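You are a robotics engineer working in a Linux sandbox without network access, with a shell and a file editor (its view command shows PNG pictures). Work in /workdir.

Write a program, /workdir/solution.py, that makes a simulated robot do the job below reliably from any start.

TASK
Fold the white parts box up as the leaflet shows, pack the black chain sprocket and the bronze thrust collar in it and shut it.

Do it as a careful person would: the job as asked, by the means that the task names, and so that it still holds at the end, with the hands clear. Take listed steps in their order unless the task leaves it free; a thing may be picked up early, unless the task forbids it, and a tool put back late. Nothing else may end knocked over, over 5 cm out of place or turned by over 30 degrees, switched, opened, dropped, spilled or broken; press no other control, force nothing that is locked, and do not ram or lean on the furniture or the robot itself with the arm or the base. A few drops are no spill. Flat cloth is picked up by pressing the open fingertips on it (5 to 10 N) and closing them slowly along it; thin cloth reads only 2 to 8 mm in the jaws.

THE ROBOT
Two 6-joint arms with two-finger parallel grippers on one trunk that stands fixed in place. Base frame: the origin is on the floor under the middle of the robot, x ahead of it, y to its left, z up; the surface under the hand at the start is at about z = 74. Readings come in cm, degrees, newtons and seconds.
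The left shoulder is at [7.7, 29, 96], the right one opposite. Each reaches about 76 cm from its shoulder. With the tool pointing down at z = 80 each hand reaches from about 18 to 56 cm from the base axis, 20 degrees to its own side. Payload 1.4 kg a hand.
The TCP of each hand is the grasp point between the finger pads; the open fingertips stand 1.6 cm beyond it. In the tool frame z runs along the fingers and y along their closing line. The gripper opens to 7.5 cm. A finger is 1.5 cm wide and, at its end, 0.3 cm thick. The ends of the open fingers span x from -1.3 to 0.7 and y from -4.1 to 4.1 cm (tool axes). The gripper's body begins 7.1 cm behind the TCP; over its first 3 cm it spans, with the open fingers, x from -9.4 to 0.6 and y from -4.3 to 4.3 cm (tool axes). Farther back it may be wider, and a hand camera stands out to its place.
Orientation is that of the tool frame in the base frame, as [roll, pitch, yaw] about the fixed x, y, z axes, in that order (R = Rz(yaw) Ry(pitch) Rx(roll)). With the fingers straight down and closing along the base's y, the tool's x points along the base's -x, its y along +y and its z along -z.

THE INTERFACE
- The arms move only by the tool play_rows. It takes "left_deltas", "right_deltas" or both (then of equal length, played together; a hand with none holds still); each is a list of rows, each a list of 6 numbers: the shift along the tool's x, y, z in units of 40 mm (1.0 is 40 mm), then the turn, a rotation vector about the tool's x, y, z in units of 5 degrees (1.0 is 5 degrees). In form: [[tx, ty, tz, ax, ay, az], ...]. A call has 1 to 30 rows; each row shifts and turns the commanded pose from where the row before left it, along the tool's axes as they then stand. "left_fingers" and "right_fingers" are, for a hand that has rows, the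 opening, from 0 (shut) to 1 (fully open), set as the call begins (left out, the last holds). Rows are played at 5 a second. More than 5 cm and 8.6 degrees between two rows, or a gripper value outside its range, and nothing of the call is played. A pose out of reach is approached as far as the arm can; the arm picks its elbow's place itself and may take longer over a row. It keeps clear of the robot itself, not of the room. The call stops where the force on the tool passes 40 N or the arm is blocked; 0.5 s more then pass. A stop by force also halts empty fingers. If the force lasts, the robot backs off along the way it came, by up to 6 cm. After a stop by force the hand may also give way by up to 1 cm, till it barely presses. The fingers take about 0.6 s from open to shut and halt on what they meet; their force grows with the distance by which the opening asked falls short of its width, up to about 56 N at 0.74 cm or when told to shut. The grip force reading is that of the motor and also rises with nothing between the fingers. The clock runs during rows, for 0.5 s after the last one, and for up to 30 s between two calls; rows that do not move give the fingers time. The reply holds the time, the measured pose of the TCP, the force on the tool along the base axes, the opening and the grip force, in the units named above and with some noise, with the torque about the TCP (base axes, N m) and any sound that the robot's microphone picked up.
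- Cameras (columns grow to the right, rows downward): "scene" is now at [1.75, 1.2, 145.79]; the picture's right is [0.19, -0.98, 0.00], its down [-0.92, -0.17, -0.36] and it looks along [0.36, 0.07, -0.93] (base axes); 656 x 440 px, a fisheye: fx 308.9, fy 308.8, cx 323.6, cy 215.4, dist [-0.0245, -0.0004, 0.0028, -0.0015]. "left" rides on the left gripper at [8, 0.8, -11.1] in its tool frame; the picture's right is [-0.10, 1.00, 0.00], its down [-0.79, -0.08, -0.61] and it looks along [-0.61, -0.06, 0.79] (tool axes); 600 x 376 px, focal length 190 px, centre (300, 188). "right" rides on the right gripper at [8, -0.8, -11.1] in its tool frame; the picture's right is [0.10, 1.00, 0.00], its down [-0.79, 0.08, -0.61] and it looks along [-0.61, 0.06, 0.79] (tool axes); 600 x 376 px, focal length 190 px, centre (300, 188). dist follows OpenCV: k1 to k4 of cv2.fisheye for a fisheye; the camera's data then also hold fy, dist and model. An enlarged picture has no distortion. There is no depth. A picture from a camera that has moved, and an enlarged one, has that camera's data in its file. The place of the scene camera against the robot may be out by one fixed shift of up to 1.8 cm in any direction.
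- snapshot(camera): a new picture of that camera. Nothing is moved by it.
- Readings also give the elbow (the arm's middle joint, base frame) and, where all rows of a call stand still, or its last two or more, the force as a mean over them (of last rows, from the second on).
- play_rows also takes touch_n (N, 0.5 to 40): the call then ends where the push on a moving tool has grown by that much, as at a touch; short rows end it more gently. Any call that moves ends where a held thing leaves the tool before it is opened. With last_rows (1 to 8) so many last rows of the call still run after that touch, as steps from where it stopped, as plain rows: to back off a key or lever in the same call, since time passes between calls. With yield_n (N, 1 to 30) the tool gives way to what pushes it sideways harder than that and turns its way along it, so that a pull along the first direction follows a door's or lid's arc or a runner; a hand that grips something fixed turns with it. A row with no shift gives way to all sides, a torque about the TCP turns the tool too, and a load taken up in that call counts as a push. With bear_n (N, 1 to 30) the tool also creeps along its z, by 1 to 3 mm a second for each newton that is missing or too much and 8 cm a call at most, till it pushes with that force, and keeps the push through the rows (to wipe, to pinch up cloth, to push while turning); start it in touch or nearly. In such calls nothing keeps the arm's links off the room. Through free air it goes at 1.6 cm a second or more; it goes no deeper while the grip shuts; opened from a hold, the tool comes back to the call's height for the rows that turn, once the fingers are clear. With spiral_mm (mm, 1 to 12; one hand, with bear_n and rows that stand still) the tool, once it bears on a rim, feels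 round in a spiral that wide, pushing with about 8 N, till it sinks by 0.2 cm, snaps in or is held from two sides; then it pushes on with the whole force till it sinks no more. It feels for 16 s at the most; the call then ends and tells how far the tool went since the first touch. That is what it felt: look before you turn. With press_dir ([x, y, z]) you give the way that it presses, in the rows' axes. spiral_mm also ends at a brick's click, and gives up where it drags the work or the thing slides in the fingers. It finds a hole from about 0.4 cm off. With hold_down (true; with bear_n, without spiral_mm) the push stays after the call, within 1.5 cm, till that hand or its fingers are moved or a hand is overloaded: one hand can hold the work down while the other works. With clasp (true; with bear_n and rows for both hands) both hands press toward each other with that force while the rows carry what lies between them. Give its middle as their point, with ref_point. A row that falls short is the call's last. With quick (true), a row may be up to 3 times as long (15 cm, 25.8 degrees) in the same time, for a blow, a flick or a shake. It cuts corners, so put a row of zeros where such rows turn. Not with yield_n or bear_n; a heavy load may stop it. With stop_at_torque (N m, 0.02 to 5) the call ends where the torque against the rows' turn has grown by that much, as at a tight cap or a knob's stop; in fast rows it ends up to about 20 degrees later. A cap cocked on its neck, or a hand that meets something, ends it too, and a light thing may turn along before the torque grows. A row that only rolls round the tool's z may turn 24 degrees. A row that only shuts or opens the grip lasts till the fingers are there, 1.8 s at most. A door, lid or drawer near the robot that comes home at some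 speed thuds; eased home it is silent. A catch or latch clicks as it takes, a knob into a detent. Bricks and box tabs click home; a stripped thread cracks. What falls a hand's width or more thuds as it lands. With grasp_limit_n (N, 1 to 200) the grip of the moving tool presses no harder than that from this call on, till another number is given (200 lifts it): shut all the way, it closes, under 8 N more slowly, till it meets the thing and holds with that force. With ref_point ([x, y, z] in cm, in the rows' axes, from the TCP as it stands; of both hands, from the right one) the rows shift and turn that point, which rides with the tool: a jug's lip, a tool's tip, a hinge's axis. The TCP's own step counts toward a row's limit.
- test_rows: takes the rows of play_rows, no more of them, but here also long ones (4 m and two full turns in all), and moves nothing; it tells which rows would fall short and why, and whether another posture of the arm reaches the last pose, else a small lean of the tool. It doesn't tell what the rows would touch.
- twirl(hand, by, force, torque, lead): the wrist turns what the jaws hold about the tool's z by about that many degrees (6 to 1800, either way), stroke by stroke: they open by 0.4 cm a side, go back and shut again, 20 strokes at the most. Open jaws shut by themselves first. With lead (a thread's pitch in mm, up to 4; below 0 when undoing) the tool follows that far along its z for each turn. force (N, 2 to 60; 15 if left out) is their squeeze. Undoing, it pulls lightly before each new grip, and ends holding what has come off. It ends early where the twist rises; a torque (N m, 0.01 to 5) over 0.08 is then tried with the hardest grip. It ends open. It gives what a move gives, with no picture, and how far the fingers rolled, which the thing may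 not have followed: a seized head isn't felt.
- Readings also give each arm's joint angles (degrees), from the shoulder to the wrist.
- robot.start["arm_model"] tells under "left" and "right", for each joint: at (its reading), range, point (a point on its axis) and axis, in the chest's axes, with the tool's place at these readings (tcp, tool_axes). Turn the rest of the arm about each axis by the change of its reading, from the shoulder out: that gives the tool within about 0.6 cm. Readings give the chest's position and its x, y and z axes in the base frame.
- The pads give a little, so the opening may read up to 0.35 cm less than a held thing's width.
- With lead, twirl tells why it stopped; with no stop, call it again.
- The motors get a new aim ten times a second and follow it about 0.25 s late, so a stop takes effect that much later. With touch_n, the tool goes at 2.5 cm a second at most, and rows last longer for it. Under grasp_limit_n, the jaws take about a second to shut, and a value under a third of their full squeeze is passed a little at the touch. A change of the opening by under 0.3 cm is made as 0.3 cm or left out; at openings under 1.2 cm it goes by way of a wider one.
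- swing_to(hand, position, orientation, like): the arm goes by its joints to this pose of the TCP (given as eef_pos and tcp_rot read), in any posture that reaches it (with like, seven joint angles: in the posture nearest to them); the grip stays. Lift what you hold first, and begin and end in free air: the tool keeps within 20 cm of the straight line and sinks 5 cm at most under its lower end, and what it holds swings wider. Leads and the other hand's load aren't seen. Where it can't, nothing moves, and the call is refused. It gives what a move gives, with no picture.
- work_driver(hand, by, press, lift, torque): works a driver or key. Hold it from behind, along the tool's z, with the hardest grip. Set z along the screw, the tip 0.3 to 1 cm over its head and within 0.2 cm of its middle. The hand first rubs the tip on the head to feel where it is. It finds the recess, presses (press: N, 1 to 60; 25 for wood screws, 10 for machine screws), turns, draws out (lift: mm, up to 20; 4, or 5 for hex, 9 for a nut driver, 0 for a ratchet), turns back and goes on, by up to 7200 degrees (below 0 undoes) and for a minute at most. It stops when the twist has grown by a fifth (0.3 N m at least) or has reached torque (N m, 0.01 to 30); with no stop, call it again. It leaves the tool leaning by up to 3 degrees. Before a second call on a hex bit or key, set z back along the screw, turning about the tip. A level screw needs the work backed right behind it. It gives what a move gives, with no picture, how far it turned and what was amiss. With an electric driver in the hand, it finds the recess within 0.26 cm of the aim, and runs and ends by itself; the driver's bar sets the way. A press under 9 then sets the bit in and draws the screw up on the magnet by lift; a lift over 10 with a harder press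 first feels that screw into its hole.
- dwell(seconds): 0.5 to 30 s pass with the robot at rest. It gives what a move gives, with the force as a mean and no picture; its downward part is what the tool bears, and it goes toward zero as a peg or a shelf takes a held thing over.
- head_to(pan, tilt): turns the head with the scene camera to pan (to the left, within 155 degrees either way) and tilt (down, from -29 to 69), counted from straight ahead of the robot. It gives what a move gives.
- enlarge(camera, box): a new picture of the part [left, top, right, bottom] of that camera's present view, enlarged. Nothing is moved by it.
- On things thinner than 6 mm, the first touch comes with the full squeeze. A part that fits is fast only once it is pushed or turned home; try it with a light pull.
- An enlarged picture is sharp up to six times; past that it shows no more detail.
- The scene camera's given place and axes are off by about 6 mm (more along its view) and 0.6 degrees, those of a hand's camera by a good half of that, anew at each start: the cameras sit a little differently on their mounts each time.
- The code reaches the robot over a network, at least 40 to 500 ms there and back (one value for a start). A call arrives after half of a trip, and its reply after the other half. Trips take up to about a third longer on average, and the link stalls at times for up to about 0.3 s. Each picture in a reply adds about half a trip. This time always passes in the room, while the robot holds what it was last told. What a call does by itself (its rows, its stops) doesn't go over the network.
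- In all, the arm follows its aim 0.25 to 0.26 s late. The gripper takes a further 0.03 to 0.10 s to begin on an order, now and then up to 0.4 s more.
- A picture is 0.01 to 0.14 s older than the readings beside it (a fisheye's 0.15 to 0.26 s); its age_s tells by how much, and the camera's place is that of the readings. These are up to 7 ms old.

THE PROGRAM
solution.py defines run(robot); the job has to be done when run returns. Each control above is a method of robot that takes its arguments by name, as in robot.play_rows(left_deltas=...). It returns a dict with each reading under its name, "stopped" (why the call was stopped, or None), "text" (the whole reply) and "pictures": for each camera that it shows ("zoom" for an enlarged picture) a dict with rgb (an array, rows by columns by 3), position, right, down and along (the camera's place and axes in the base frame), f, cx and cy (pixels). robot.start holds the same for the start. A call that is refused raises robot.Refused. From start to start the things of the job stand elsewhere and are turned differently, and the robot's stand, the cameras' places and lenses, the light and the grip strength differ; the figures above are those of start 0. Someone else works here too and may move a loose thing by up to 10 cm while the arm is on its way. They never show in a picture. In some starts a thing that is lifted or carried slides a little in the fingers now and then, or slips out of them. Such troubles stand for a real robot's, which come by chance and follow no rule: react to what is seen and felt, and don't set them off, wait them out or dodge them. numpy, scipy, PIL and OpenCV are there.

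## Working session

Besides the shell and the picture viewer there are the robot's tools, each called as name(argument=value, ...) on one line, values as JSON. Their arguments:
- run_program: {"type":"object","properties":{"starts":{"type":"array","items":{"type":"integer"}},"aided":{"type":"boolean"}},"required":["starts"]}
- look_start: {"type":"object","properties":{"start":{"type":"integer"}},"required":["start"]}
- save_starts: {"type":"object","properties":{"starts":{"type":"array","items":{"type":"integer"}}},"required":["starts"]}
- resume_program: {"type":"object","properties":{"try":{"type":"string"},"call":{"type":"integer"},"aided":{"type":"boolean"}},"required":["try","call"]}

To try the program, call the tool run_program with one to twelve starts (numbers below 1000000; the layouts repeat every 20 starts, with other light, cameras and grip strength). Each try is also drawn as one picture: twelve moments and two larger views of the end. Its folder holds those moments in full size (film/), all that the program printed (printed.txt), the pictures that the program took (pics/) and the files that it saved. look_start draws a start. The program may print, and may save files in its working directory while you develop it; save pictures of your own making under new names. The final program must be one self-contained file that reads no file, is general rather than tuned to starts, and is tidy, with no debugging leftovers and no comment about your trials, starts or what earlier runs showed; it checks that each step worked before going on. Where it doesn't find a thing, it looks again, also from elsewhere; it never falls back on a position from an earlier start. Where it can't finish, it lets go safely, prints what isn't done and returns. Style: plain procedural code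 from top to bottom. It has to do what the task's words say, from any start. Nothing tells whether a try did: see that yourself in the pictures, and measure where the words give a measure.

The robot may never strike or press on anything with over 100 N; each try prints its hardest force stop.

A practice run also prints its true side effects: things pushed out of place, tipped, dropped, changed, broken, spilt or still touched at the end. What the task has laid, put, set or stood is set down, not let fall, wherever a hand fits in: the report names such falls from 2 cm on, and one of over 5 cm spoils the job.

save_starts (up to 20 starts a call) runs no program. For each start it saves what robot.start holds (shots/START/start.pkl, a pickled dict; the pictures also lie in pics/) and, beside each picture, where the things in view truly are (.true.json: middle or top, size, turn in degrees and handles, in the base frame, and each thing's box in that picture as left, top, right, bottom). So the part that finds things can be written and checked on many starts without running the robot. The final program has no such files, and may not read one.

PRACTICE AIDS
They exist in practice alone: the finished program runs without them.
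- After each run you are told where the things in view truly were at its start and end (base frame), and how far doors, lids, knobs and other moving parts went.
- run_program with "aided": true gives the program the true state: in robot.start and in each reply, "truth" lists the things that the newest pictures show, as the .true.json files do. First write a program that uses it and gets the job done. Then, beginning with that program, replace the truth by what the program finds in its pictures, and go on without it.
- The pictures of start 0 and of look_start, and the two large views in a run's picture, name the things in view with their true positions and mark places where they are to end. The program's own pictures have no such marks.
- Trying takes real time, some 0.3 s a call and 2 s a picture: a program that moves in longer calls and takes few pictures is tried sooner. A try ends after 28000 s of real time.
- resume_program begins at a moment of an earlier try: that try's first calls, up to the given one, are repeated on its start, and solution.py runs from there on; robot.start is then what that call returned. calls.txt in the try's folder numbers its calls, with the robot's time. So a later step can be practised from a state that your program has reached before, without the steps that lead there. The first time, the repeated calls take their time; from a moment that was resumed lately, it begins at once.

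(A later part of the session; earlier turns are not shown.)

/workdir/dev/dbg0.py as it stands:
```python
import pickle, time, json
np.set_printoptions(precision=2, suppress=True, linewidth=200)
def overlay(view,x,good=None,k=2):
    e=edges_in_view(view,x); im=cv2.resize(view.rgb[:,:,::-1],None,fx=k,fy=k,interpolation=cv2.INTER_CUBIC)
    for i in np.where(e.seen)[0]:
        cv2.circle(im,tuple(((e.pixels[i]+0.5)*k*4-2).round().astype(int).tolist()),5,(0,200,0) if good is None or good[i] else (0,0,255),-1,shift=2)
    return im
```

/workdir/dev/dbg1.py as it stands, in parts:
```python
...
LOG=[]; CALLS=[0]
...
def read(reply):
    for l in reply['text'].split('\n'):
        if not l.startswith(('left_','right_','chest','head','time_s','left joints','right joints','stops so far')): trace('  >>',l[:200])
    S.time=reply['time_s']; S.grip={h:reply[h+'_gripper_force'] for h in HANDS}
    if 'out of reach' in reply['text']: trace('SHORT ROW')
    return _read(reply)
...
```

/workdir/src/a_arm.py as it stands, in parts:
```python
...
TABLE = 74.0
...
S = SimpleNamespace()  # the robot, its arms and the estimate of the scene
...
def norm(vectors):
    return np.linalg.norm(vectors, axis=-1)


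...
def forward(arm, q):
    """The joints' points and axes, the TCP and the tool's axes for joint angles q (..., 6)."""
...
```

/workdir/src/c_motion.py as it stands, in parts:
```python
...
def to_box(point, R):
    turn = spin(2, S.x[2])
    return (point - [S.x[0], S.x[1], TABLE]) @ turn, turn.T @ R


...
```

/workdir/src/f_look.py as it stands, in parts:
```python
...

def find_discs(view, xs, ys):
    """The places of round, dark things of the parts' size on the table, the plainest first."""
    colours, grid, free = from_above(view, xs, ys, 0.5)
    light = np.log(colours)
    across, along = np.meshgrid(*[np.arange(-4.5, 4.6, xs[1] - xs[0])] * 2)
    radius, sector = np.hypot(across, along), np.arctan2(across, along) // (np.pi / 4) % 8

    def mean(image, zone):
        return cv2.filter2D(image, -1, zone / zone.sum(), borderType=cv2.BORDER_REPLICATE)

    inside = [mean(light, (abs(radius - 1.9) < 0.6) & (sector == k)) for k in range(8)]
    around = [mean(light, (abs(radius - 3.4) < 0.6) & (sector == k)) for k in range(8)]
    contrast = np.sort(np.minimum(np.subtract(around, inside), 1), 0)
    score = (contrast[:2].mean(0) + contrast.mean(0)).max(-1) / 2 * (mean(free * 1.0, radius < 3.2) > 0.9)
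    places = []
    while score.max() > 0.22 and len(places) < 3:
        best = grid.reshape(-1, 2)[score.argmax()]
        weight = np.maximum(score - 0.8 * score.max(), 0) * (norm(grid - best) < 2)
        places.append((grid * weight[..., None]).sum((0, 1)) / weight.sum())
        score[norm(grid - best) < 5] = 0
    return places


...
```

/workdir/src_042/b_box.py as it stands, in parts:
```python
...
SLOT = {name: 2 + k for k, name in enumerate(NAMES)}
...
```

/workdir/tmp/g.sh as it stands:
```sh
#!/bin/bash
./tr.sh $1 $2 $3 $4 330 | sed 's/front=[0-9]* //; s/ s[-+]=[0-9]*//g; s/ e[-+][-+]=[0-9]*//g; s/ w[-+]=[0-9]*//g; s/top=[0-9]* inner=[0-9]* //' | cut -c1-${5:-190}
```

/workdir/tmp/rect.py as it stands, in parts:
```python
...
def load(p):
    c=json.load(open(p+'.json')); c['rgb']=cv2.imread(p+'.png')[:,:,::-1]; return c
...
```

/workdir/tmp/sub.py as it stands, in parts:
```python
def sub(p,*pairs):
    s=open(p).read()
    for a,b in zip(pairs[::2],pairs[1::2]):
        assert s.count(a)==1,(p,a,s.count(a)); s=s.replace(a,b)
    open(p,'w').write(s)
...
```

```bash
cd /workdir; cp -r src src_048
cat tmp/sub.py tmp/v2.py tmp/v4.py dry.py tmp/all.sh mont.py
```

```text
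def sub(p,*pairs):
    s=open(p).read()
    for a,b in zip(pairs[::2],pairs[1::2]):
        assert s.count(a)==1,(p,a,s.count(a)); s=s.replace(a,b)
    open(p,'w').write(s)
def between(p,a,b,new):
    s=open(p).read(); i=s.index(a); j=s.index(b,i) if b else len(s); open(p,'w').write(s[:i]+new+s[j:])
# v2.py RUN start:look,start:look...  replay looks, overlay the last fit (green good, red not)
import sys,json,pickle,glob,time
src=''.join(open(f).read() for f in sorted(glob.glob('src/[a-y]_*.py'))); exec(compile(src,'SRC','exec')); exec(open('dev/dbg0.py').read())
ims=[]; _fit=fit
def fit(*a):
    global LAST; LAST=_fit(*a); return LAST
for item in sys.argv[2].split(','):
    n,k=item.split(':'); S.arms,LOG,S.table_edge=pickle.load(open(glob.glob(f'runs/{int(sys.argv[1]):03d}_start{n}/log.pkl')[0],'rb'))
    v,x0,c0,cr,xt,ro=LOG[int(k)]; v.white=make_view(v.name,dict(rgb=v.rgb,f=1,cx=0,cy=0,position=v.p,right=v.R[:,0],down=v.R[:,1],along=v.R[:,2])).white; S.x,S.cov=x0.copy(),c0.copy(); ok=see(v,cr,ro); x,_,seen,good=LAST; d=x-xt
    print(item,ok,good.sum(),seen.sum(),cr,'start',(x0-xt)[:2].round(1),np.degrees((x0-xt)[2]).round(1),'end',d[:2].round(1),np.degrees(d[2]).round(1),{n:(round(np.degrees(x[SLOT[n]])),round(np.degrees(xt[SLOT[n]]))) for n in NAMES[1:] if abs(d[SLOT[n]])>.05})
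    im=overlay(v,x,good,2); c=np.median(edges_in_view(v,x).pixels[seen],0)*2; a,b=np.clip(c-[300,200],0,np.array(im.shape[1::-1])-[600,400]).astype(int); ims.append(im[b:b+400,a:a+600])
H=max(i.shape[0] for i in ims); ims=[cv2.copyMakeBorder(i[:,:600],0,H-i.shape[0],0,0,0) for i in ims]; ims+=[ims[0]*0]*(len(ims)%2)
cv2.imwrite('tmp/a.png',np.vstack([np.hstack(ims[i:i+2]) for i in range(0,len(ims),2)]))
# v4.py A [code] : replay all logged looks with white=min(g,b)-A*r ; summary
import sys,json,pickle,glob,time
src=''.join(open(f).read() for f in sorted(glob.glob('src/[a-y]_*.py')))
if len(sys.argv)>3: src=eval(sys.argv[3])
exec(compile(src,'SRC','exec')); exec(open('dev/dbg0.py').read())
short=lambda n: n if isinstance(n,str) else n[0][0]+''.join('-+'[k>0] for k in n[1:])
A=.5; SH=[]; ER=[]; PE=[]; bad=[]; T=time.time()
for r in sys.argv[2].split(','):
  for f in sorted(glob.glob(f'runs/{r}*/log.pkl')):
    S.arms,LOG,S.table_edge=pickle.load(open(f,'rb'))
    for k,(v,x0,c0,cr,xt,ro) in enumerate(LOG):
        if abs((x0-xt)[2])>.2 or k>(52 if '041' in f else 38) or k%int(sys.argv[1]): continue
        c=v.rgb.astype(np.float32); v.white=cv2.GaussianBlur(np.maximum(c[...,1:].min(2)-A*c[...,0],0) if A else c.min(2),(0,0),0.6)
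        cr={n:((0,118) if n not in('back','lid') and n[0]!='ear' else b) for n,b in cr.items()}
        S.x,S.cov=x0.copy(),c0.copy(); S.x[4:6]=xt[4:6]; ok=see(v,cr,ro); second=False
        d=S.x-xt; d[SLOT['top']]=d[SLOT['inner']]=0
        if ok: SH.append(S.share); ER+=[abs(np.degrees(d[SLOT[n]])) for n in cr]; PE.append(np.r_[d[:2],np.degrees(d[2])])
        if not ok or second or abs(d[CREASES]).max()>.07: bad.append(f"{f[6:8]}:{f.split('start')[1][:-8]}:{k}{v.name[0]} {'2nd ' if second and ok else ''}"+(str({short(n):(round(angle(n)),round(np.degrees(xt[SLOT[n]]))) for n in NAMES[1:] if abs(d[SLOT[n]])>.07}) if ok else 'FAIL'))
print(A,'n',len(SH),'share',np.percentile(SH,[0,3,10,50]),'crease err',np.percentile(ER,[50,90,97]),'pose sd',np.std(PE,0),f'{time.time()-T:.0f}s'); print(len(bad),'; '.join(bad).replace("'",''))
# offline dry run: usage dry.py START [steps-expression]; ideal robot, no vision
import sys,json,pickle,glob,time,traceback
src=''.join(open(f).read() for f in sorted(glob.glob('src/[a-y]_*.py'))); exec(compile(src,'SRC','exec'))
np.set_printoptions(precision=1,suppress=True,linewidth=200)
n=int(sys.argv[1]); st=pickle.load(open(f'shots/{n}/start.pkl','rb')); T={}
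for c in ['scene','left','right']:
    for t in json.load(open(f'shots/{n}/pics/000_{c}.true.json'))['things']: T[t['name']]=t
LAY=[(39,14.9,6),(43.1,10.2,0),(40.1,18.2,12),(38.8,12.5,9),(31.2,20.8,-15),(38.7,28.8,0),(39.1,4.6,0),(43.4,20.4,14),(30,4,19),(32.4,17.6,30),(40.4,20.8,7),(28.4,18.3,-17),(40.9,16.2,-27),(39.6,19.6,-4),(32.9,12.2,-37),(31.9,14.1,25),(41.6,17.3,23),(30.7,15.1,-17),(28.8,29.9,-160),(33.8,5.4,-4)]
S.arms={h:make_arm(st,h) for h in HANDS}; read(dict(st,stopped=None)); x,y,a=LAY[n]; start_estimate(x,y,np.radians(a)); S.safe_height=8; S.next_steps=[]
try: R=json.load(open('tmp/room.json'))[str(n)]
except Exception: R=dict(edge=min(25,x-8),foot=[{0:65,8:48,6:51}.get(n,57),25],yaw=-90,parts=[T[k]['centre'][:2] for k in ('black chain sprocket','bronze thrust collar') if k in T])
S.table_edge=R['edge']; S.table_end=R['end']; S.leaflet=SimpleNamespace(foot=np.array([*R['foot'],TABLE]),axes=spin(2,np.radians(R['yaw']+90))@spin(1,np.radians(15))@spin(2,-np.pi/2),half_width=22)
S.parts=[SimpleNamespace(name='part%d'%i,place=np.array(p),packed=False) for i,p in enumerate(R['parts'])]
CLOCK=[0,0]; LAST=[None]
def panel_gap(c,r):
    turns,shifts=panel_frames(S.x)[:2]; out={}
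    for k,nm in enumerate(NAMES):
        if abs(turns[k][2,2])>.99 and shifts[k][2]<TABLE+.5 and turns[k][2,2]>0: continue
        p=(c-shifts[k])@turns[k]; o=np.array(PANELS[nm][3]); s=np.roll(o,-1,0)-o; w=s[:,::-1]*[1,-1]/norm(s)[:,None]
        b=np.maximum((p[...,:2]@w.T-(o*w).sum(1)).max(-1),0); out[nm]=(np.hypot(b,p[...,2])-r-.15).min()
    return out
def play(arm,aims,opening=None,force=None,at=TIP,**o):
    if opening is not None: arm.opening=max(opening,.2)
    S.heard='click'
    if opening==0 and o.get('grasp_limit_n')==12: arm.opening=6.7
    Q=np.array(aims); Qt=Q+sag(arm,Q); c,r=balls(arm,Qt,arm.opening); c2,r2=balls(other(arm),other(arm).aim,other(arm).opening)
    w=[(norm(c[:,:,None]-c2)-r[:,None]-r2).min(),(room_gap(c)-r).min(),slack(arm,Q).min(),(c[:,2:,2]-r[2:]).min()-TABLE]
    f=sys._getframe(1)
    while f.f_code.co_name in('move','glide','<listcomp>','pin','touch_down','travel','rise','park'): f=f.f_back
    mine=f.f_locals.get('way',f.f_locals.get('work')); nm=getattr(mine,'name',None)
    skip=[k for k in NAMES if nm in lineage(k) or k in lineage(nm)[:3]*(nm in('inner','lid','flap','back'))] if nm and mine.arm is arm else []
    hit={k:round(float(g),1) for k,g in panel_gap(c,r).items() if g<0 and k not in skip and f.f_code.co_name not in('drag','carry')}
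    hit={k:g for k,g in hit.items() if not (f.f_code.co_name=='roll_front' and k[0]=='ear' and k[2]<0)}
    if w[0]<4.5 or w[1]<.7 or w[2]<1 or w[3]<0 or hit: print('  TIGHT',f.f_code.co_name,f.f_lineno-f.f_code.co_firstlineno,arm.hand[0],'arms/room/joint/table',np.round(w,1),hit)
    arm.aim=arm.sent=arm.q=Q[-1]; CLOCK[0]+=0.2*len(Q)+0.8*(1+(len(Q)-1)//30); CLOCK[1]+=1; return True
def look(arm): CLOCK[0]+=.6; S.doubt={}
S.doubt={}; S.way=None
def picture(c): return None
def find_discs(v,xs,ys): return [np.array([xs.mean(),ys.mean()])]
def see(*a,**k): return True
def fit_fingertips(v): pass
def convey(arm,poses,**o): arm.opening=2.8; move(arm,poses,**o)
def wrap(name):
    f=globals()[name]
    def g(*a,**k):
        t=time.time(); r=f(*a,**k)
        if name in('drag','carry'): print(' ',name,a[0].arm.hand[0],'to',S.x[:2],np.degrees(S.x[2]).round())
        elif name=='station': LAST[0]=r; CLOCK[0]+=time.time()-t
        else: print(f'{CLOCK[0]:.0f}s {CLOCK[1]}',name,getattr(a[0][0],'name','') if a else '',LAST[0] and LAST[0].arm.hand[0],f'cpu {time.time()-t:.1f}')
        return r
    globals()[name]=g
for k in 'drag carry station fold_flap fold_ear roll_front pack shut_lid'.split():
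    if k in globals(): wrap(k)
_prise=prise
def prise(work):
    _prise(work)
    if work.name=='inner': S.x[SLOT['inner']]=np.radians(18)
def why(ways,box):
    box=np.array([[box[0],box[1],np.radians(box[2])]]); turn,shift=spin(2,box[0,2]),np.r_[box[0,:2],TABLE]
    for way in sorted(ways,key=lambda w:-margins(w,box)[0])[:4]:
        out=[]; B=[]
        for arm,poses,op in way.poses:
            p,R=map(np.array,zip(*poses)); q=aims_for(arm,p@turn.T+shift,turn@R); sl=slack(arm,q); k=sl.argmin(); room=np.degrees(np.minimum(q[k]-arm.limits[:,0],arm.limits[:,1]-q[k]))
            c,r=balls(arm,q,op); B.append(c); out.append(f'{arm.hand[0]} slack {sl.min():.0f}@{k} J{room.argmin()+1 if room.min()<=sl.min()+.01 else "str"} room {(room_gap(c)-r).min():.1f}')
        if len(B)==2: g=(norm(B[0][:,:,None]-B[1][:,None])-r[:,None]-r).min((1,2)); out.append(f'gap {g}')
        print('   ',*out)
def survey(ways):
    boxes=np.stack(np.meshgrid(np.arange(26,47,1.5),np.arange(-12,36,3.),np.radians(np.arange(-48,49,8))),-1).reshape(-1,3); P,S.parts=S.parts,[]; boxes=boxes[blank_margins(boxes)>.7]; S.parts=P
    m=np.max([margins(w,boxes) for w in ways],0); o=m.argmax(); print('  n>1',(m>1).sum(),'of',len(m),'best',boxes[o,:2],np.degrees(boxes[o,2]).round(),m[o].round(1)); return boxes,m
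def zoom(*a): pass
checkpoint=zoom
for arm in S.arms.values(): arm.aim=arm.sent=arm.q=parked(arm,0); arm.adrift=False; arm.force=np.zeros(3)
for arm in S.arms.values(): calibrate(arm)
put_aside(); print('parts',[np.round(p).tolist() for p in R['parts']],[p.place.round().tolist() for p in S.parts],round(CLOCK[0]))
exec(sys.argv[2] if len(sys.argv)>2 else open('tmp/steps.py').read())
#!/bin/bash
cd /workdir; seq ${1:-0} ${2:-19} | xargs -P2 -I{} sh -c 'python3 dry.py {} > tmp/dry_{}.txt 2>&1'
for n in $(seq ${1:-0} ${2:-19}); do echo "$n: drags $(grep -c ' drag ' tmp/dry_$n.txt) carries $(grep -c ' carry ' tmp/dry_$n.txt) | $(tail -1 tmp/dry_$n.txt)"; grep TIGHT tmp/dry_$n.txt | grep -v "hold_blank 3\|roll_front" | sort | uniq | head -4; done
import sys,glob,cv2,numpy as np
# usage: mont.py run pattern [first:last] [cols] [width]
d=sorted(glob.glob(f'runs/{int(sys.argv[1]):03d}_*'))[0]; fs=sorted(glob.glob(f'{d}/pics/*{sys.argv[2]}*.png'),key=lambda f:int(f.split('/')[-1].split('_')[0]))
if len(sys.argv)>3: fs=eval(f'fs[{sys.argv[3]}]') if ':' in sys.argv[3] else [fs[int(i)] for i in sys.argv[3].split(',')]
cols=int(sys.argv[4]) if len(sys.argv)>4 else 3; W=int(sys.argv[5]) if len(sys.argv)>5 else 440
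ims=[]
for f in fs:
    im=cv2.imread(f); im=cv2.resize(im,(W,int(W*im.shape[0]/im.shape[1])),interpolation=cv2.INTER_AREA); im=(255*(im/255.)**0.8).astype(np.uint8)
    cv2.putText(im,f.split('/')[-1][:-4],(4,14),0,.5,(0,255,255)); ims.append(im)
rows=[]
for i in range(0,len(ims),cols):
    r=ims[i:i+cols];H=max(x.shape[0] for x in r); r=[cv2.copyMakeBorder(x,0,H-x.shape[0],0,0,0) for x in r]; r+=[r[0]*0]*(cols-len(r)); rows.append(np.hstack(r))
cv2.imwrite('tmp/a.png',np.vstack(rows)); print(len(fs))
```

```bash
cd /workdir; for r in 39_start18 39_start0 39_start4 39_start8 41_start18 42_start18 44_start18; do echo "== $r"; grep -E "^== .*(prise|bend|press_over|CHECKP)" runs/0$r/trace.txt | sed 's/B\[.*//; s/front=[0-9]* //;s/top=[0-9]* //; s/ e[-+][-+]=[0-9]*//g' | awk '{printf "%s|", $0} /CHECKP/{print ""}' | sed 's/== [0-9]* #[0-9]* //g' | cut -c1-330 | grep -v "^CHECK"; done
```

```text
== 39_start18
prise inner l inner=18 |CHECKPOINT 1 inner=18 |
prise s- l inner=18 s-=22 |prise s- l inner=18 s-=70 |press_over s- l 133.9 inner=18 s-=78 |CHECKPOINT 2 inner=18 s-=78 |
prise s+ l inner=18 s-=78 s+=5 |prise s+ l inner=18 s-=78 s+=26 |bend s+ l inner=18 s-=78 s+=24 |prise s+ l inner=18 s-=78 s+=71 |press_over s+ l 133.9 inner=18 s-=78 s+=76 |CHECKPOINT 3 inner=18 s-=78 s+=76 |
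prise w- r inner=51 s-=79 w-=7 s+=76 |prise w- r inner=51 s-=79 w-=26 s+=76 |bend w- r inner=51 s-=79 w-=26 s+=76 |prise w- r inner=51 s-=79 w-=82 s+=76 |press_over w- r 159.3 inner=51 s-=79 w-=91 s+=76 |CHECKPOINT 9 inner=51 s-=79 w-=91 s+=76 |
prise w+ r inner=51 s-=78 w-=91 s+=77 w+=7 |prise w+ r inner=51 s-=78 w-=91 s+=76 w+=33 |bend w+ r inner=51 s-=78 w-=91 s+=76 w+=33 |prise w+ r inner=50 s-=78 w-=91 s+=77 w+=88 |press_over w+ r 159.3 inner=50 s-=78 w-=91 s+=76 w+=95 |CHECKPOINT 10 inner=50 s-=78 w-=91 s+=76 w+=95 |
prise flap l inner=50 flap=23 s-=78 w-=91 s+=76 w+=95 |prise flap l inner=50 flap=73 s-=78 w-=91 s+=76 w+=95 |press_over flap l 166.1 inner=50 flap=95 s-=78 w-=91 s+=76 w+=95 |CHECKPOINT 11 inner=50 flap=95 s-=78 w-=91 s+=76 w+=95 |
== 39_start0
prise inner l inner=22 |CHECKPOINT 1 inner=22 |
prise s+ l inner=22 s+=8 |prise s+ l inner=22 s+=25 |bend s+ l inner=22 s+=25 |press_over s+ l 133.9 inner=22 s+=79 |CHECKPOINT 2 inner=22 s+=79 |
prise s- l inner=22 s-=22 s+=78 |bend s- l inner=22 s-=19 s+=78 |prise s- l inner=22 s-=35 s+=78 |bend s- l inner=22 s-=33 s+=78 |prise s- l inner=22 s-=75 s+=78 |CHECKPOINT 3 inner=22 s-=75 s+=78 |
prise w+ l s-=75 s+=77 w+=8 |prise w+ l s-=74 s+=77 w+=30 |bend w+ l s-=74 s+=77 w+=29 |prise w+ l s-=74 s+=77 w+=80 |press_over w+ l 159.3 s-=74 s+=77 w+=94 |CHECKPOINT 9 s-=74 s+=77 w+=94 |
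bend w- l s-=74 w-=25 s+=77 w+=94 |prise w- l s-=74 w-=73 s+=77 w+=94 |press_over w- l 159.3 s-=74 w-=90 s+=77 w+=94 |CHECKPOINT 10 s-=74 w-=90 s+=77 w+=94 |
prise flap l inner=22 flap=29 s-=74 w-=90 s+=77 w+=94 |bend flap l inner=22 flap=28 s-=74 w-=90 s+=77 w+=94 |prise flap l flap=78 s-=74 w-=90 s+=77 w+=94 |press_over flap l 166.1 flap=97 s-=74 w-=90 s+=77 w+=94 |CHECKPOINT 11 inner=22 flap=97 s-=74 w-=90 s+=77 w+=94 |
== 39_start4
prise inner l inner=20 |CHECKPOINT 1 inner=20 |
prise s+ l inner=20 s+=10 |prise s+ l inner=20 s+=21 |prise s+ l inner=20 s+=71 |press_over s+ l 133.9 inner=20 s+=80 |CHECKPOINT 2 inner=20 s+=80 |
prise s- l inner=20 s-=21 s+=80 |prise s- l inner=20 s-=36 s+=79 |bend s- l inner=20 s-=36 s+=79 |prise s- l inner=20 s-=73 s+=79 |press_over s- l 133.9 inner=20 s-=75 s+=79 |CHECKPOINT 3 inner=20 s-=75 s+=79 |
prise w+ l s-=74 s+=78 w+=8 |prise w+ l s-=74 s+=78 w+=31 |bend w+ l s-=74 s+=78 w+=31 |press_over w+ l 159.3 s-=74 s+=80 w+=92 |CHECKPOINT 9 s-=74 s+=80 w+=92 |
prise w- l s-=75 w-=71 s+=80 w+=91 |press_over w- l 159.3 s-=75 w-=88 s+=80 w+=91 |press_over w- l 169.2 s-=75 w-=93 s+=80 w+=91 |CHECKPOINT 10 s-=75 w-=93 s+=80 w+=91 |
prise flap l flap=24 s-=75 w-=93 s+=80 w+=91 |bend flap l flap=24 s-=75 w-=93 s+=80 w+=91 |prise flap l flap=72 s-=75 w-=93 s+=80 w+=91 |press_over flap l 166.1 flap=98 s-=75 w-=93 s+=80 w+=91 |CHECKPOINT 11 flap=98 s-=75 w-=93 s+=80 w+=91 |
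== 39_start8
prise inner r inner=21 |CHECKPOINT 1 inner=21 |
prise s+ l inner=21 s+=14 |prise s+ l inner=21 s+=29 |bend s+ l inner=21 s+=30 |prise s+ l inner=21 s+=76 |CHECKPOINT 2 inner=21 s+=76 |
prise s- l inner=21 s-=22 s+=75 |prise s- l inner=21 s-=36 s+=75 |bend s- l inner=21 s-=34 s+=75 |prise s- l inner=21 s-=74 s+=75 |CHECKPOINT 3 inner=21 s-=74 s+=75 |
prise w+ l s-=70 s+=76 |prise w+ l s-=70 s+=76 w+=3 |prise w+ l s-=70 s+=76 w+=11 |prise w+ l s-=70 s+=76 w+=32 |bend w+ l s-=70 s+=76 w+=32 |prise w+ l s-=70 s+=75 w+=90 |CHECKPOINT 9 s-=70 s+=75 w+=90 |
prise w- l s-=70 w-=22 s+=76 w+=90 |prise w- l s-=70 w-=36 s+=76 w+=90 |bend w- l s-=70 w-=35 s+=76 w+=90 |prise w- l s-=70 w-=73 s+=76 w+=90 |press_over w- l 159.3 s-=70 w-=84 s+=76 w+=90 |press_over w- l 159.3 s-=70 w-=88 s+=76 w+=90 |press_over w- l 168.0 s-=70 w-=95 s+=76 w+=90 |CHECKPOINT 10 s-=70 w-=95 s+=76 w+=90 |
prise flap l inner=25 flap=23 s-=70 w-=95 s+=76 w+=90 |bend flap l inner=25 flap=22 s-=70 w-=95 s+=76 w+=90 |prise flap l inner=25 flap=72 s-=70 w-=95 s+=76 w+=90 |press_over flap l 166.1 inner=25 flap=96 s-=70 w-=95 s+=76 w+=90 |CHECKPOINT 11 inner=25 flap=96 s-=70 w-=95 s+=76 w+=90 |
== 41_start18
prise w- r s-=89 w-=19 s+=91 |prise w- r s-=89 w-=42 s+=91 |bend w- r s-=89 w-=76 s+=91 |press_over w- r 159.3 s-=89 w-=90 s+=91 |CHECKPOINT 9 s-=89 w-=90 s+=91 |
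prise w+ r inner=99 s-=89 w-=90 s+=90 w+=26 |bend w+ r inner=99 s-=89 w-=90 s+=90 w+=24 |prise w+ r inner=99 s-=89 w-=90 s+=90 w+=78 |press_over w+ r 159.3 inner=99 s-=89 w-=90 s+=90 w+=92 |CHECKPOINT 10 inner=99 s-=89 w-=90 s+=90 w+=92 |
prise flap r inner=99 flap=24 s-=89 w-=90 s+=90 w+=92 |bend flap r inner=99 flap=19 s-=89 w-=90 s+=90 w+=92 |prise flap r inner=99 flap=74 s-=89 w-=90 s+=90 w+=92 |press_over flap r 166.1 inner=99 flap=95 s-=89 w-=90 s+=90 w+=92 |CHECKPOINT 11 inner=99 flap=95 s-=89 w-=90 s+=90 w+=92 |
== 42_start18
== 44_start18
```

```bash
cd /workdir; export OMP_NUM_THREADS=1; cat > tmp/in1.py <<'E'
import sys,json,pickle,glob,time
src=''.join(open(f).read() for f in sorted(glob.glob('src/[a-y]_*.py'))); exec(compile(src,'SRC','exec')); exec(open('dev/dbg0.py').read())
ims=[]
for r in sys.argv[1:]:
    S.arms,LOG,S.table_edge=pickle.load(open(f'runs/{r}/log.pkl','rb'))
    for k,(v,x0,c0,cr,xt,ro) in enumerate(LOG):
        if v.name!='right' or xt[SLOT['flap']]<0.8: continue
        S.x=x0.copy(); S.x[:17]=xt[:17]; arm=S.arms['right']; p=forward(arm,v.arms['right'][0])[2]
        if norm(p[:2]-xt[:2])>2.5: continue
        pl=find_discs(v,*(S.x[:2,None]+np.arange(-10,10,.2)))
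        print(r,k,[to_box(np.r_[q,TABLE],np.eye(3))[0][:2] for q in pl]); ims.append(cv2.resize(v.rgb[:,:,::-1],(450,282)))
ims+=[ims[0]*0]*(-len(ims)%3); cv2.imwrite('tmp/a.png',np.vstack([np.hstack(ims[i:i+3]) for i in range(0,len(ims),3)]))
E
python3 tmp/in1.py 039_start18 039_start0 039_start4 039_start8 041_start18 042_start18 047_start18; cat tmp/sv.py; cat tmp/steps.py
```

```text
039_start18 62 []
039_start18 63 [array([-2.47,  0.45])]
039_start0 64 [array([-9.79, -8.03]), array([-6.05, -4.57])]
039_start0 65 [array([-2.9 , -0.52]), array([-9.73, -8.88])]
039_start4 85 [array([-6.86, -7.03])]
039_start4 92 [array([-6.7 , -7.64]), array([ 7.09, -6.23])]
039_start4 93 [array([-6.77, -7.89]), array([ 7.05, -6.27])]
039_start8 77 []
039_start8 83 [array([-8.49, -6.12])]
039_start8 84 [array([-8.49, -6.12])]
041_start18 25 []
041_start18 26 [array([-2.33,  0.29])]
041_start18 28 [array([-2.15,  0.04])]
041_start18 34 [array([4.84, 0.43]), array([-2.49,  0.24])]
042_start18 2 [array([-8.29, -4.68])]
042_start18 3 [array([-2.78, -0.04]), array([-8.35, -4.16])]
047_start18 10 []
for k,(do,ways,*g) in enumerate(folding_steps()):
    boxes=np.stack(np.meshgrid(np.arange(26,47,1.),np.arange(-15,36,3.),np.radians([-16,0,16]),indexing='ij'),-1); B=boxes.reshape(-1,3)
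    m=np.minimum(np.max([margins(w,B) for w in ways],0),blank_margins(B)+1.5).reshape(boxes.shape[:3])
    print(ways[0].name,(m>1).sum(),'| yaw0, by y=-15..33:',' '.join('%d-%d'%(26+np.nonzero(c)[0].min(),26+np.nonzero(c)[0].max()) if c.any() else '.' for c in (m[:,:,1]>1).T))
    nm=ways[0].name; S.x[SLOT[nm]]=np.radians(g[0] if g else 90)
    if not g: S.x[[SLOT['front'],SLOT['top']]]=np.pi/2
steps=list_steps()
for k,(do,ways,*goal) in enumerate(steps):
    S.next_steps=[step[1] for step in steps[k+1:] if step[1]]; do(ways,*goal)
```

View /workdir/tmp/a.png

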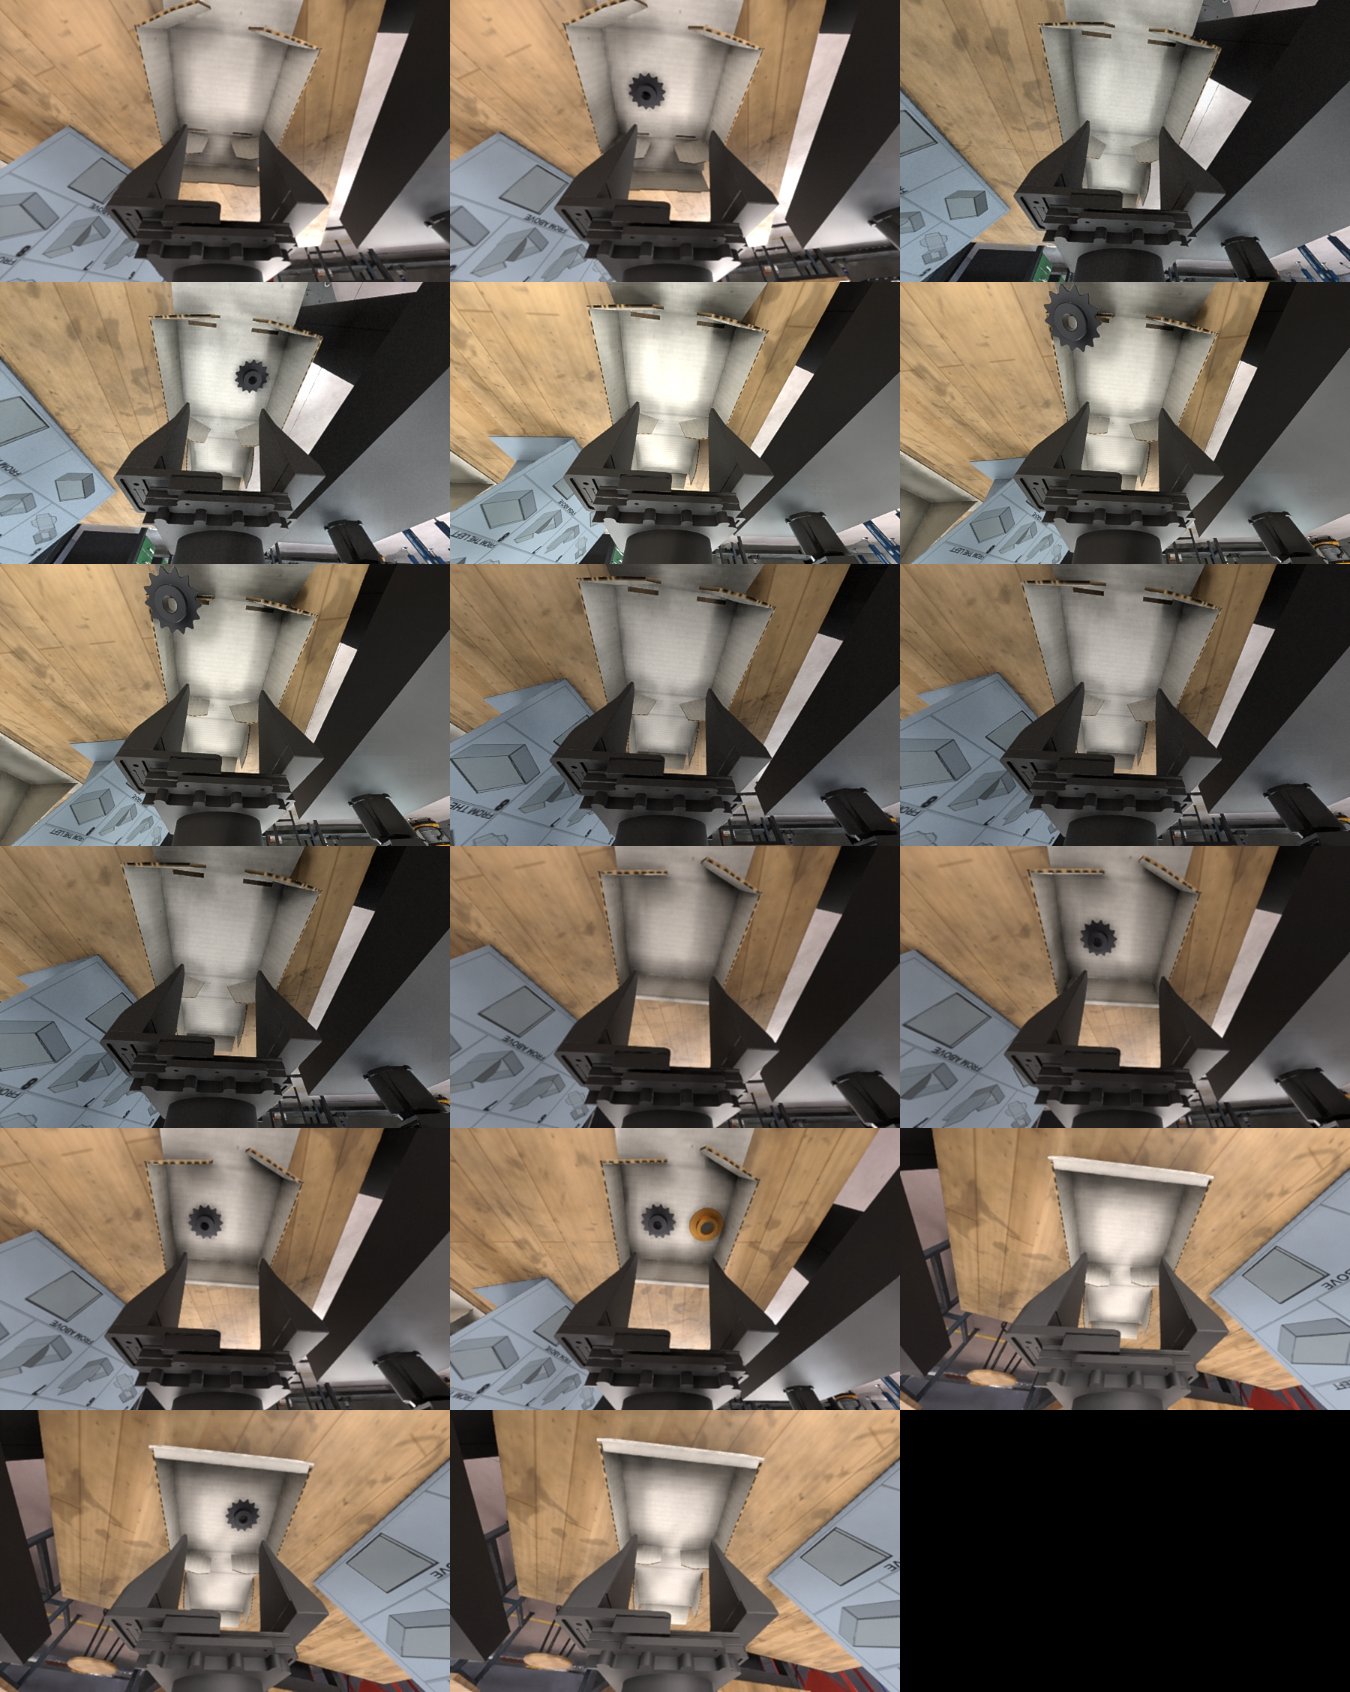

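```bash
cd /workdir; for r in 039_start4 039_start8 041_start18 042_start18; do echo "== $r"; grep -nE "take|set_down|pack:|convey|>>|let_go|steer" runs/$r/trace.txt | grep -v ">> taken" | sed 's/  */ /g; s/front=.*//; s/inner=.*//; s/flap=.*//; s/B\[.*//' | tail -22 | cut -c1-150; done
```

```text
== 039_start4
584:#551 take:10 r [ 18.7 -28.7 0.5] d [ 0.2 -0.2 0.3] F [0. 0. 2.] op 7.49 g 0 
585:#552 take:12 r [ 18.5 -28.5 0.2] d [ 0.2 -0.1 0.3] F [ 2. -1. 4.] op 2.72 g 43 
586:#553 take:13 r [ 18.7 -28.7 2. ] d [-0.4 -0.4 -0.9] F [-2. 1. -3.] op 2.72 g 43 
588:#555 pack:8 r [-3.2 -1. 7.5] d [-0.3 0.1 -0.1] F [-4. -7. -1.] op 2.72 g 43 
591:#558 set_down:4 r [-3.2 -1. 0.8] d [-0.6 0.3 5.5] F [-4. 0. 24.] op 4.03 g 0 
592:#559 set_down:5 r [-3.2 -1. 9.3] d [-0.4 0.1 -0.5] F [-0. -0. -2.] op 4.10 g 0 
617:#576 take:10 r [ 13.3 -24.8 6. ] d [ 0.1 -0.2 0. ] F [0. 1. 2.] op 7.49 g 0 
618:#578 take:10 r [ 13.4 -24.8 0.5] d [ 0.2 -0.2 0.1] F [-0. 1. 2.] op 7.49 g 0 
619:#579 take:12 r [ 13.4 -24.8 0.5] d [ 0.2 -0.1 0.1] F [1. 2. 5.] op 3.14 g 42 
620:#580 take:13 r [ 13.4 -24.8 2. ] d [-0.2 -0.3 -0.7] F [-0. 0. -5.] op 3.14 g 42 
622:#582 pack:8 r [ 3.2 -1. 7.5] d [-0.3 0.2 -0.2] F [-4. -7. -2.] op 3.14 g 42 
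625:#585 set_down:4 r [ 3.2 -1. 0.8] d [0.1 0.7 1.6] F [ 1. 4. 11.] op 4.51 g 1 
626:#586 set_down:5 r [ 3.2 -1. 9.3] d [-0.1 -0.1 -0.7] F [ 1. -1. -2.] op 4.51 g 0 
663:#617 let_go:6 l [-2. 21.2 14.4] d [-0.1 0. -0.2] F [-0. 1. -1.] op 7.49 g 0 
664:#618 let_go:7 l [-2. 20.2 15.7] d [-0.2 0. -0.2] F [ 1. 1. -2.] op 7.49 g 0 
666:== 1177 #621 let_go 
700:#655 let_go:6 l [-2. 21.2 14.4] d [-0.1 -0.1 -0.1] F [-0. 1. -2.] op 7.49 g 0 top=11 
701:#656 let_go:7 l [-2. 20.2 15.7] d [ 0.1 -0. 0. ] F [-3. 3. -1.] op 7.49 g 0 top=11 
703:== 1252 #659 let_go 
747:#702 let_go:6 l [-2. 21.2 14.4] d [-0. -0.1 -0. ] F [ 0. 0. -3.] op 7.49 g 0 
748:#703 let_go:7 l [-2. 20.2 15.7] d [-0. -0. 0.] F [-0. 1. -1.] op 7.49 g 0 
750:== 1347 #706 let_go 
== 039_start8
562:#516 take:10 r [ 13.4 -36. 0.5] d [ 0.2 -0.3 0.2] F [-0. 0. 2.] op 7.50 g 0 
563:#517 take:12 r [ 13.2 -35.6 0.3] d [ 0.3 -0. 0.3] F [ 3. -1. 7.] op 2.71 g 38 
564:#518 take:13 r [ 13.4 -36. 2. ] d [-0.4 -0.1 -0.5] F [ 1. -0. -4.] op 2.71 g 45 
566:#520 pack:8 r [-3.2 -1. 7.5] d [-0.8 0.3 0.2] F [-4. -8. -1.] op 2.71 g 45 
569:#523 set_down:4 r [-3.2 -1. 0.8] d [-0.5 0.4 0.1] F [-1. -2. 5.] op 4.09 g 0 top=24 
570:#524 set_down:5 r [-3.2 -1. 9.3] d [-0.4 -0. -0.4] F [-1. 2. -2.] op 4.09 g 0 
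592:#541 take:10 r [ 25.7 -34.5 6. ] d [ 0.5 -0.2 1. ] F [-1. 1. 5.] op 7.48 g 0 
593:#543 take:10 r [ 25.7 -34.6 0.5] d [0.4 0.1 0.3] F [-0. 0. 2.] op 7.50 g 0 
594:#544 take:12 r [ 25.3 -34.7 0.2] d [ 0.2 0.2 -0.1] F [ 5. 1. -0.] op 5.04 g 40 
595:#545 take:13 r [ 25.7 -34.6 2. ] d [-0.2 0.2 -0.6] F [-1. -1. -4.] op 5.04 g 40 
597:#547 pack:8 r [ 3.2 -1. 7.5] d [-1.1 0.2 -0.1] F [-4. -8. -1.] op 5.04 g 40 
600:#550 set_down:4 r [ 3.2 -1. 0.8] d [-1. 0.6 -0.2] F [-3. -5. 3.] op 6.43 g 0 
601:#551 set_down:5 r [ 3.2 -1. 9.3] d [-1.1 0. -0.7] F [-0. -1. -3.] op 6.43 g 0 
635:#582 let_go:6 l [-2. 21.4 14.6] d [-0.1 -0.1 -0.3] F [-0. 0. -2.] op 7.50 g 0 
636:#583 let_go:7 l [-2. 20.6 15.7] d [ 0. 0. -0.2] F [-0. 2. -2.] op 7.50 g 0 
638:== 1384 #586 let_go 
671:#620 let_go:6 l [-2. 21.4 14.5] d [-0.1 0.1 -0.2] F [-1. 1. -2.] op 7.50 g 0 
672:#621 let_go:7 l [-2. 20.6 15.7] d [-0.1 0.1 -0.2] F [-0. 1. -3.] op 7.50 g 0 
674:== 1473 #624 let_go 
708:#658 let_go:6 l [-2. 21.5 14.6] d [-0.1 -0.2 -0.1] F [ 0. -0. -3.] op 7.50 g 0 top=13 
709:#659 let_go:7 l [-2. 20.6 15.7] d [-0.1 -0.1 -0. ] F [-2. 2. -2.] op 7.50 g 0 top=13 
711:== 1563 #662 let_go 
== 041_start18
237:#459 let_go:6 r [-13.8 31.5 1.5] d [0.1 0. 0.1] F [ 1. 2. -2.] op 7.07 g 0 
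238:#460 let_go:7 r [-13.8 31.6 5.5] d [ 0.1 -0. -0.2] F [-0. -1. -2.] op 7.07 g 0 
240:== 977 #462 let_go 
245:#471 take:10 r [-13.5 31.6 6. ] d [-0. 0. 0.1] F [5. 0. 0.] op 7.47 g 0 
246:#473 take:10 r [-13.5 31.8 0.5] d [ 0.1 -0.1 0.1] F [ 0. -1. 2.] op 7.47 g 0 
247:#474 take:12 r [-13.5 31.8 0.5] d [ 0.1 0. -0.2] F [-2. -1. 3.] op 5.02 g 43 
248:#475 take:13 r [-13.5 31.8 2. ] d [ 0.3 0.1 -0.4] F [ 0. -0. -4.] op 5.02 g 43 
250:#477 pack:8 r [3.2 1. 7.5] d [ 0.7 -0.3 -0.2] F [ 3. 8. -2.] op 5.02 g 43 
251: >> stopped in row 1 (right hand): the held thing left the tool; the commanded pose is now the measured one
253:#480 let_go:6 r [4. 0.7 7.4] d [-0.1 -0. 0.1] F [-0. -1. 2.] op 4.00 g 0 
254:#481 let_go:7 r [4. 0.7 8. ] d [ 0. 0.2 -0.4] F [-0. -1. -2.] op 4.00 g 0 
256:== 1009 #483 let_go 
274:== 1038 #501 let_go 
309:#532 let_go:6 r [ 2. 23.1 13.3] d [ 0. 0. -0.] F [ 1. 1. -3.] op 7.50 g 0 top=80 
310:#533 let_go:7 r [ 2. 21.8 15.7] d [-0. 0.1 -0.2] F [-1. 2. -3.] op 7.50 g 0 top=80 
312:== 1112 #535 let_go top=80 
359:#581 let_go:6 r [ 2. 23.1 13.3] d [ 0.1 -0.2 0.1] F [ 2. 1. -1.] op 7.50 g 0 top=80 
360:#582 let_go:7 r [ 2. 21.9 15.7] d [ 0.1 -0. -0. ] F [ 0. 1. -3.] op 7.50 g 0 top=80 
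362:== 1211 #584 let_go top=80 
405:#627 let_go:6 l [ 2. 23.2 13.4] d [ 0.1 -0.1 -0.1] F [ 2. 0. -3.] op 7.50 g 0 top=80 
406:#628 let_go:7 l [ 2. 22.1 15.7] d [ 0. 0. -0.] F [ 1. 0. -2.] op 7.50 g 0 top=80 
408:== 1312 #631 let_go 
== 042_start18
30:#453 convey:4 r [-3. 0.2 0.7] d [ 0.4 -0.3 0.3] F [4. 1. 7.] op 2.68 g 55 
31:#454 set_down:5 r [-3. 0.2 0.7] d [ 0.5 -0.3 0.3] F [ 4. -0. 5.] op 3.87 g 0 
32:#455 set_down:7 r [-3. 0.2 9.2] d [ 0.2 -0.1 -0.6] F [ 1. -0. -2.] op 3.88 g 0 
36:#460 take:10 r [14.1 31.8 6. ] d [-0.1 -0.5 0.1] F [-1. 1. 2.] op 7.48 g 0 
37:#462 take:10 r [14. 31.8 2.5] d [-0.1 -0.4 0.1] F [-0. 1. 2.] op 7.48 g 0 
38:#463 steer:2 r [14. 31.8 0.9] d [-0.2 -0.4 0.2] F [-1. 1. 2.] op 7.48 g 0 
39:#464 steer:6 r [14.1 32. 0.9] d [-0.1 -0.5 0. ] F [-0. -1. 1.] op 7.48 g 0 
40:#465 take:12 r [14.1 32. 0.9] d [-0. -0.4 0. ] F [-1. -2. 4.] op 3.16 g 10 
41:#466 take:16 r [14.1 32. 0.9] d [ 0. -0.4 0. ] F [-1. 1. 2.] op 3.86 g 0 
42:#467 take:17 r [14.1 32. 0.4] d [-0.2 -0.3 0.2] F [-0. -1. 7.] op 3.86 g 0 
43:#468 take:18 r [14.1 32. 0.4] d [-0.1 -0.2 0.2] F [-2. -0. 9.] op 3.09 g 55 
44:#469 convey:4 r [14.1 32. 1.9] d [ 0.2 -0.3 -0.5] F [-0. 0. -4.] op 3.09 g 55 
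45:#470 convey:4 r [14. 31.8 7.8] d [-0. -0.3 -0.3] F [ 1. 0. -5.] op 3.09 g 55 
46:#471 convey:4 r [ 2.9 -2.4 7.8] d [ 0.5 -0.8 -0.2] F [ 7. 3. -2.] op 3.09 g 55 
47:#472 convey:4 r [ 2.9 -2.4 2.3] d [ 0.4 -0.9 -0.1] F [-1. 1. 2.] op 3.09 g 55 
48:#473 steer:2 r [ 2.9 -2.4 1.9] d [ 0.3 -0.9 0.1] F [-1. -0. 1.] op 3.09 g 55 
49:#474 steer:6 r [ 2.7 -1.8 1.8] d [ 0. -0.4 0. ] F [-2. -1. -0.] op 3.09 g 56 
50:#475 convey:4 r [ 2.7 -1.8 0.7] d [ 0.3 -0.4 0.4] F [ 1. -0. 8.] op 3.08 g 55 
51:#476 set_down:5 r [ 2.7 -1.8 0.7] d [ 0.3 -0.4 0.4] F [1. 0. 6.] op 4.27 g 0 
52:#477 set_down:7 r [ 2.7 -1.8 9.2] d [ 0.2 -0.2 -0.3] F [ 1. 0. -2.] op 4.28 g 0 
73: >> the right wrist leant on something, up to 33 N
74: >> stopped in row 18 (right hand): the arm was blocked (hand on something outside); the commanded pose is now the measured one
```

```bash
cd /workdir; export OMP_NUM_THREADS=1; python3 - <<'E'
exec(open('tmp/sub.py').read())
sub('src/f_look.py','def find_discs(view, xs, ys):','def find_discs(view, xs, ys, least=0.22):','while score.max() > 0.22 and','while score.max() > least and')
E
sed -i 's/^        pl=find_discs(v,.*$/        pl=find_discs(v,*(S.x[:2,None]+np.arange(-10,10,.2))); print([len(find_discs(v,*(S.x[:2,None]+np.arange(-10,10,.2)),l)) for l in (.3,.4,.5,.6,.7,.8,.9)],end=" ")/' tmp/in1.py; python3 tmp/in1.py 039_start18 039_start0 039_start4 039_start8 041_start18 042_start18 044_start18; cat tmp/v5.py | head -30; ls shots/0 shots/0/pics; cat tmp/room.json | head -c 400; grep -l "survey(" tmp/*.py
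```

```text
[0, 0, 0, 0, 0, 0, 0] 039_start18 62 []
[1, 1, 1, 1, 1, 1, 1] 039_start18 63 [array([-2.47,  0.45])]
[1, 0, 0, 0, 0, 0, 0] 039_start0 64 [array([-9.79, -8.03]), array([-6.05, -4.57])]
[1, 1, 1, 1, 1, 1, 0] 039_start0 65 [array([-2.9 , -0.52]), array([-9.73, -8.88])]
[1, 0, 0, 0, 0, 0, 0] 039_start4 85 [array([-6.86, -7.03])]
[2, 0, 0, 0, 0, 0, 0] 039_start4 92 [array([-6.7 , -7.64]), array([ 7.09, -6.23])]
[2, 0, 0, 0, 0, 0, 0] 039_start4 93 [array([-6.77, -7.89]), array([ 7.05, -6.27])]
[0, 0, 0, 0, 0, 0, 0] 039_start8 77 []
[0, 0, 0, 0, 0, 0, 0] 039_start8 83 [array([-8.49, -6.12])]
[0, 0, 0, 0, 0, 0, 0] 039_start8 84 [array([-8.49, -6.12])]
[0, 0, 0, 0, 0, 0, 0] 041_start18 25 []
[1, 1, 1, 1, 1, 1, 1] 041_start18 26 [array([-2.33,  0.29])]
[1, 1, 1, 1, 1, 1, 0] 041_start18 28 [array([-2.15,  0.04])]
[2, 2, 2, 2, 2, 2, 0] 041_start18 34 [array([4.84, 0.43]), array([-2.49,  0.24])]
[0, 0, 0, 0, 0, 0, 0] 042_start18 2 [array([-8.29, -4.68])]
[1, 1, 1, 1, 1, 1, 0] 042_start18 3 [array([-2.78, -0.04]), array([-8.35, -4.16])]
# v5.py 'expr for white' : share for right and wrong fits (true creases)
import sys,json,pickle,glob,time
src=''.join(open(f).read() for f in sorted(glob.glob('src/[a-y]_*.py')))
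if len(sys.argv)>2: src=eval(sys.argv[2])
exec(compile(src,'SRC','exec')); exec(open('dev/dbg0.py').read())
rng=np.random.default_rng(0); G={0:[],1:[]}; W=[]; T=time.time(); E=[]
for f,ks in [('041_start18',range(2,50,2)),('039_start0',range(10,38,3)),('039_start4',range(10,38,3)),('039_start8',range(10,38,3))]:
    S.arms,LOG,S.table_edge=pickle.load(open(f'runs/{f}/log.pkl','rb'))
    for k in ks:
        v,x0,c0,cr,xt,ro=LOG[k]
        r,g,b=np.moveaxis(v.rgb.astype(np.float32),2,0); v.white=cv2.GaussianBlur(eval(sys.argv[1]),(0,0),0.6)
        for wrong in (0,1,1):
            S.x,S.cov=x0.copy(),c0.copy(); S.x[3:17]=xt[3:17]; S.x[PLAY]=0; forget(PLAY,np.radians([.1,.1,.1,.25,.25,.25])); forget(CREASES,.02); loosen(POSE,[.7,.7,.03])
            if wrong: a=rng.uniform(0,6.3); S.x[:3]+=np.r_[np.array([np.cos(a),np.sin(a)])*rng.uniform(1,4),rng.normal()*.05]
            x,cov,seen,good=fit(v,S.x,S.x,S.cov,(9,5,3,3,2)); s=good.sum()/max(seen.sum(),1); d=(x-xt)[:3]
            if not wrong: ref=x; G[int('041' in f)].append(s); E.append(np.r_[d[:2],np.degrees(abs(d[CREASES if 0 else 2]))])
            elif norm((x-ref)[:2])>.7: W.append(s)
print(sys.argv[1],'\n pre',np.percentile(G[0],[0,10,50]),'post',np.percentile(G[1],[0,10,50]),'wrong',len(W),np.sort(W)[-6:],np.std(E,0),f'{time.time()-T:.0f}s')
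shots/0:
pics
start.pkl

shots/0/pics:
000_left.json
000_left.png
000_left.true.json
000_right.json
000_right.png
000_right.true.json
000_scene.json
000_scene.png
000_scene.true.json
{"0": {"edge": 24.0, "end": -39.5, "foot": [67, 26], "yaw": -88, "parts": [[40.5, -20.7], [61.5, -8.5]]}, "1": {"edge": 23.5, "end": -50.0, "foot": [71, 5], "yaw": -98, "parts": [[53.2, -16.7], [38.2, -13.8]]}, "2": {"edge": 23.5, "end": -40.0, "foot": [69, 25], "yaw": -84, "parts": [[61.0, -10.1], [41.4, -17.6]]}, "3": {"edge": 21.0, "end": -39.0, "foot": [60, 22], "yaw": -91, "parts": [[24.8, -1tmp/f1.py
tmp/lid.py
tmp/lid2.py
tmp/r1.py
tmp/s1.py
```

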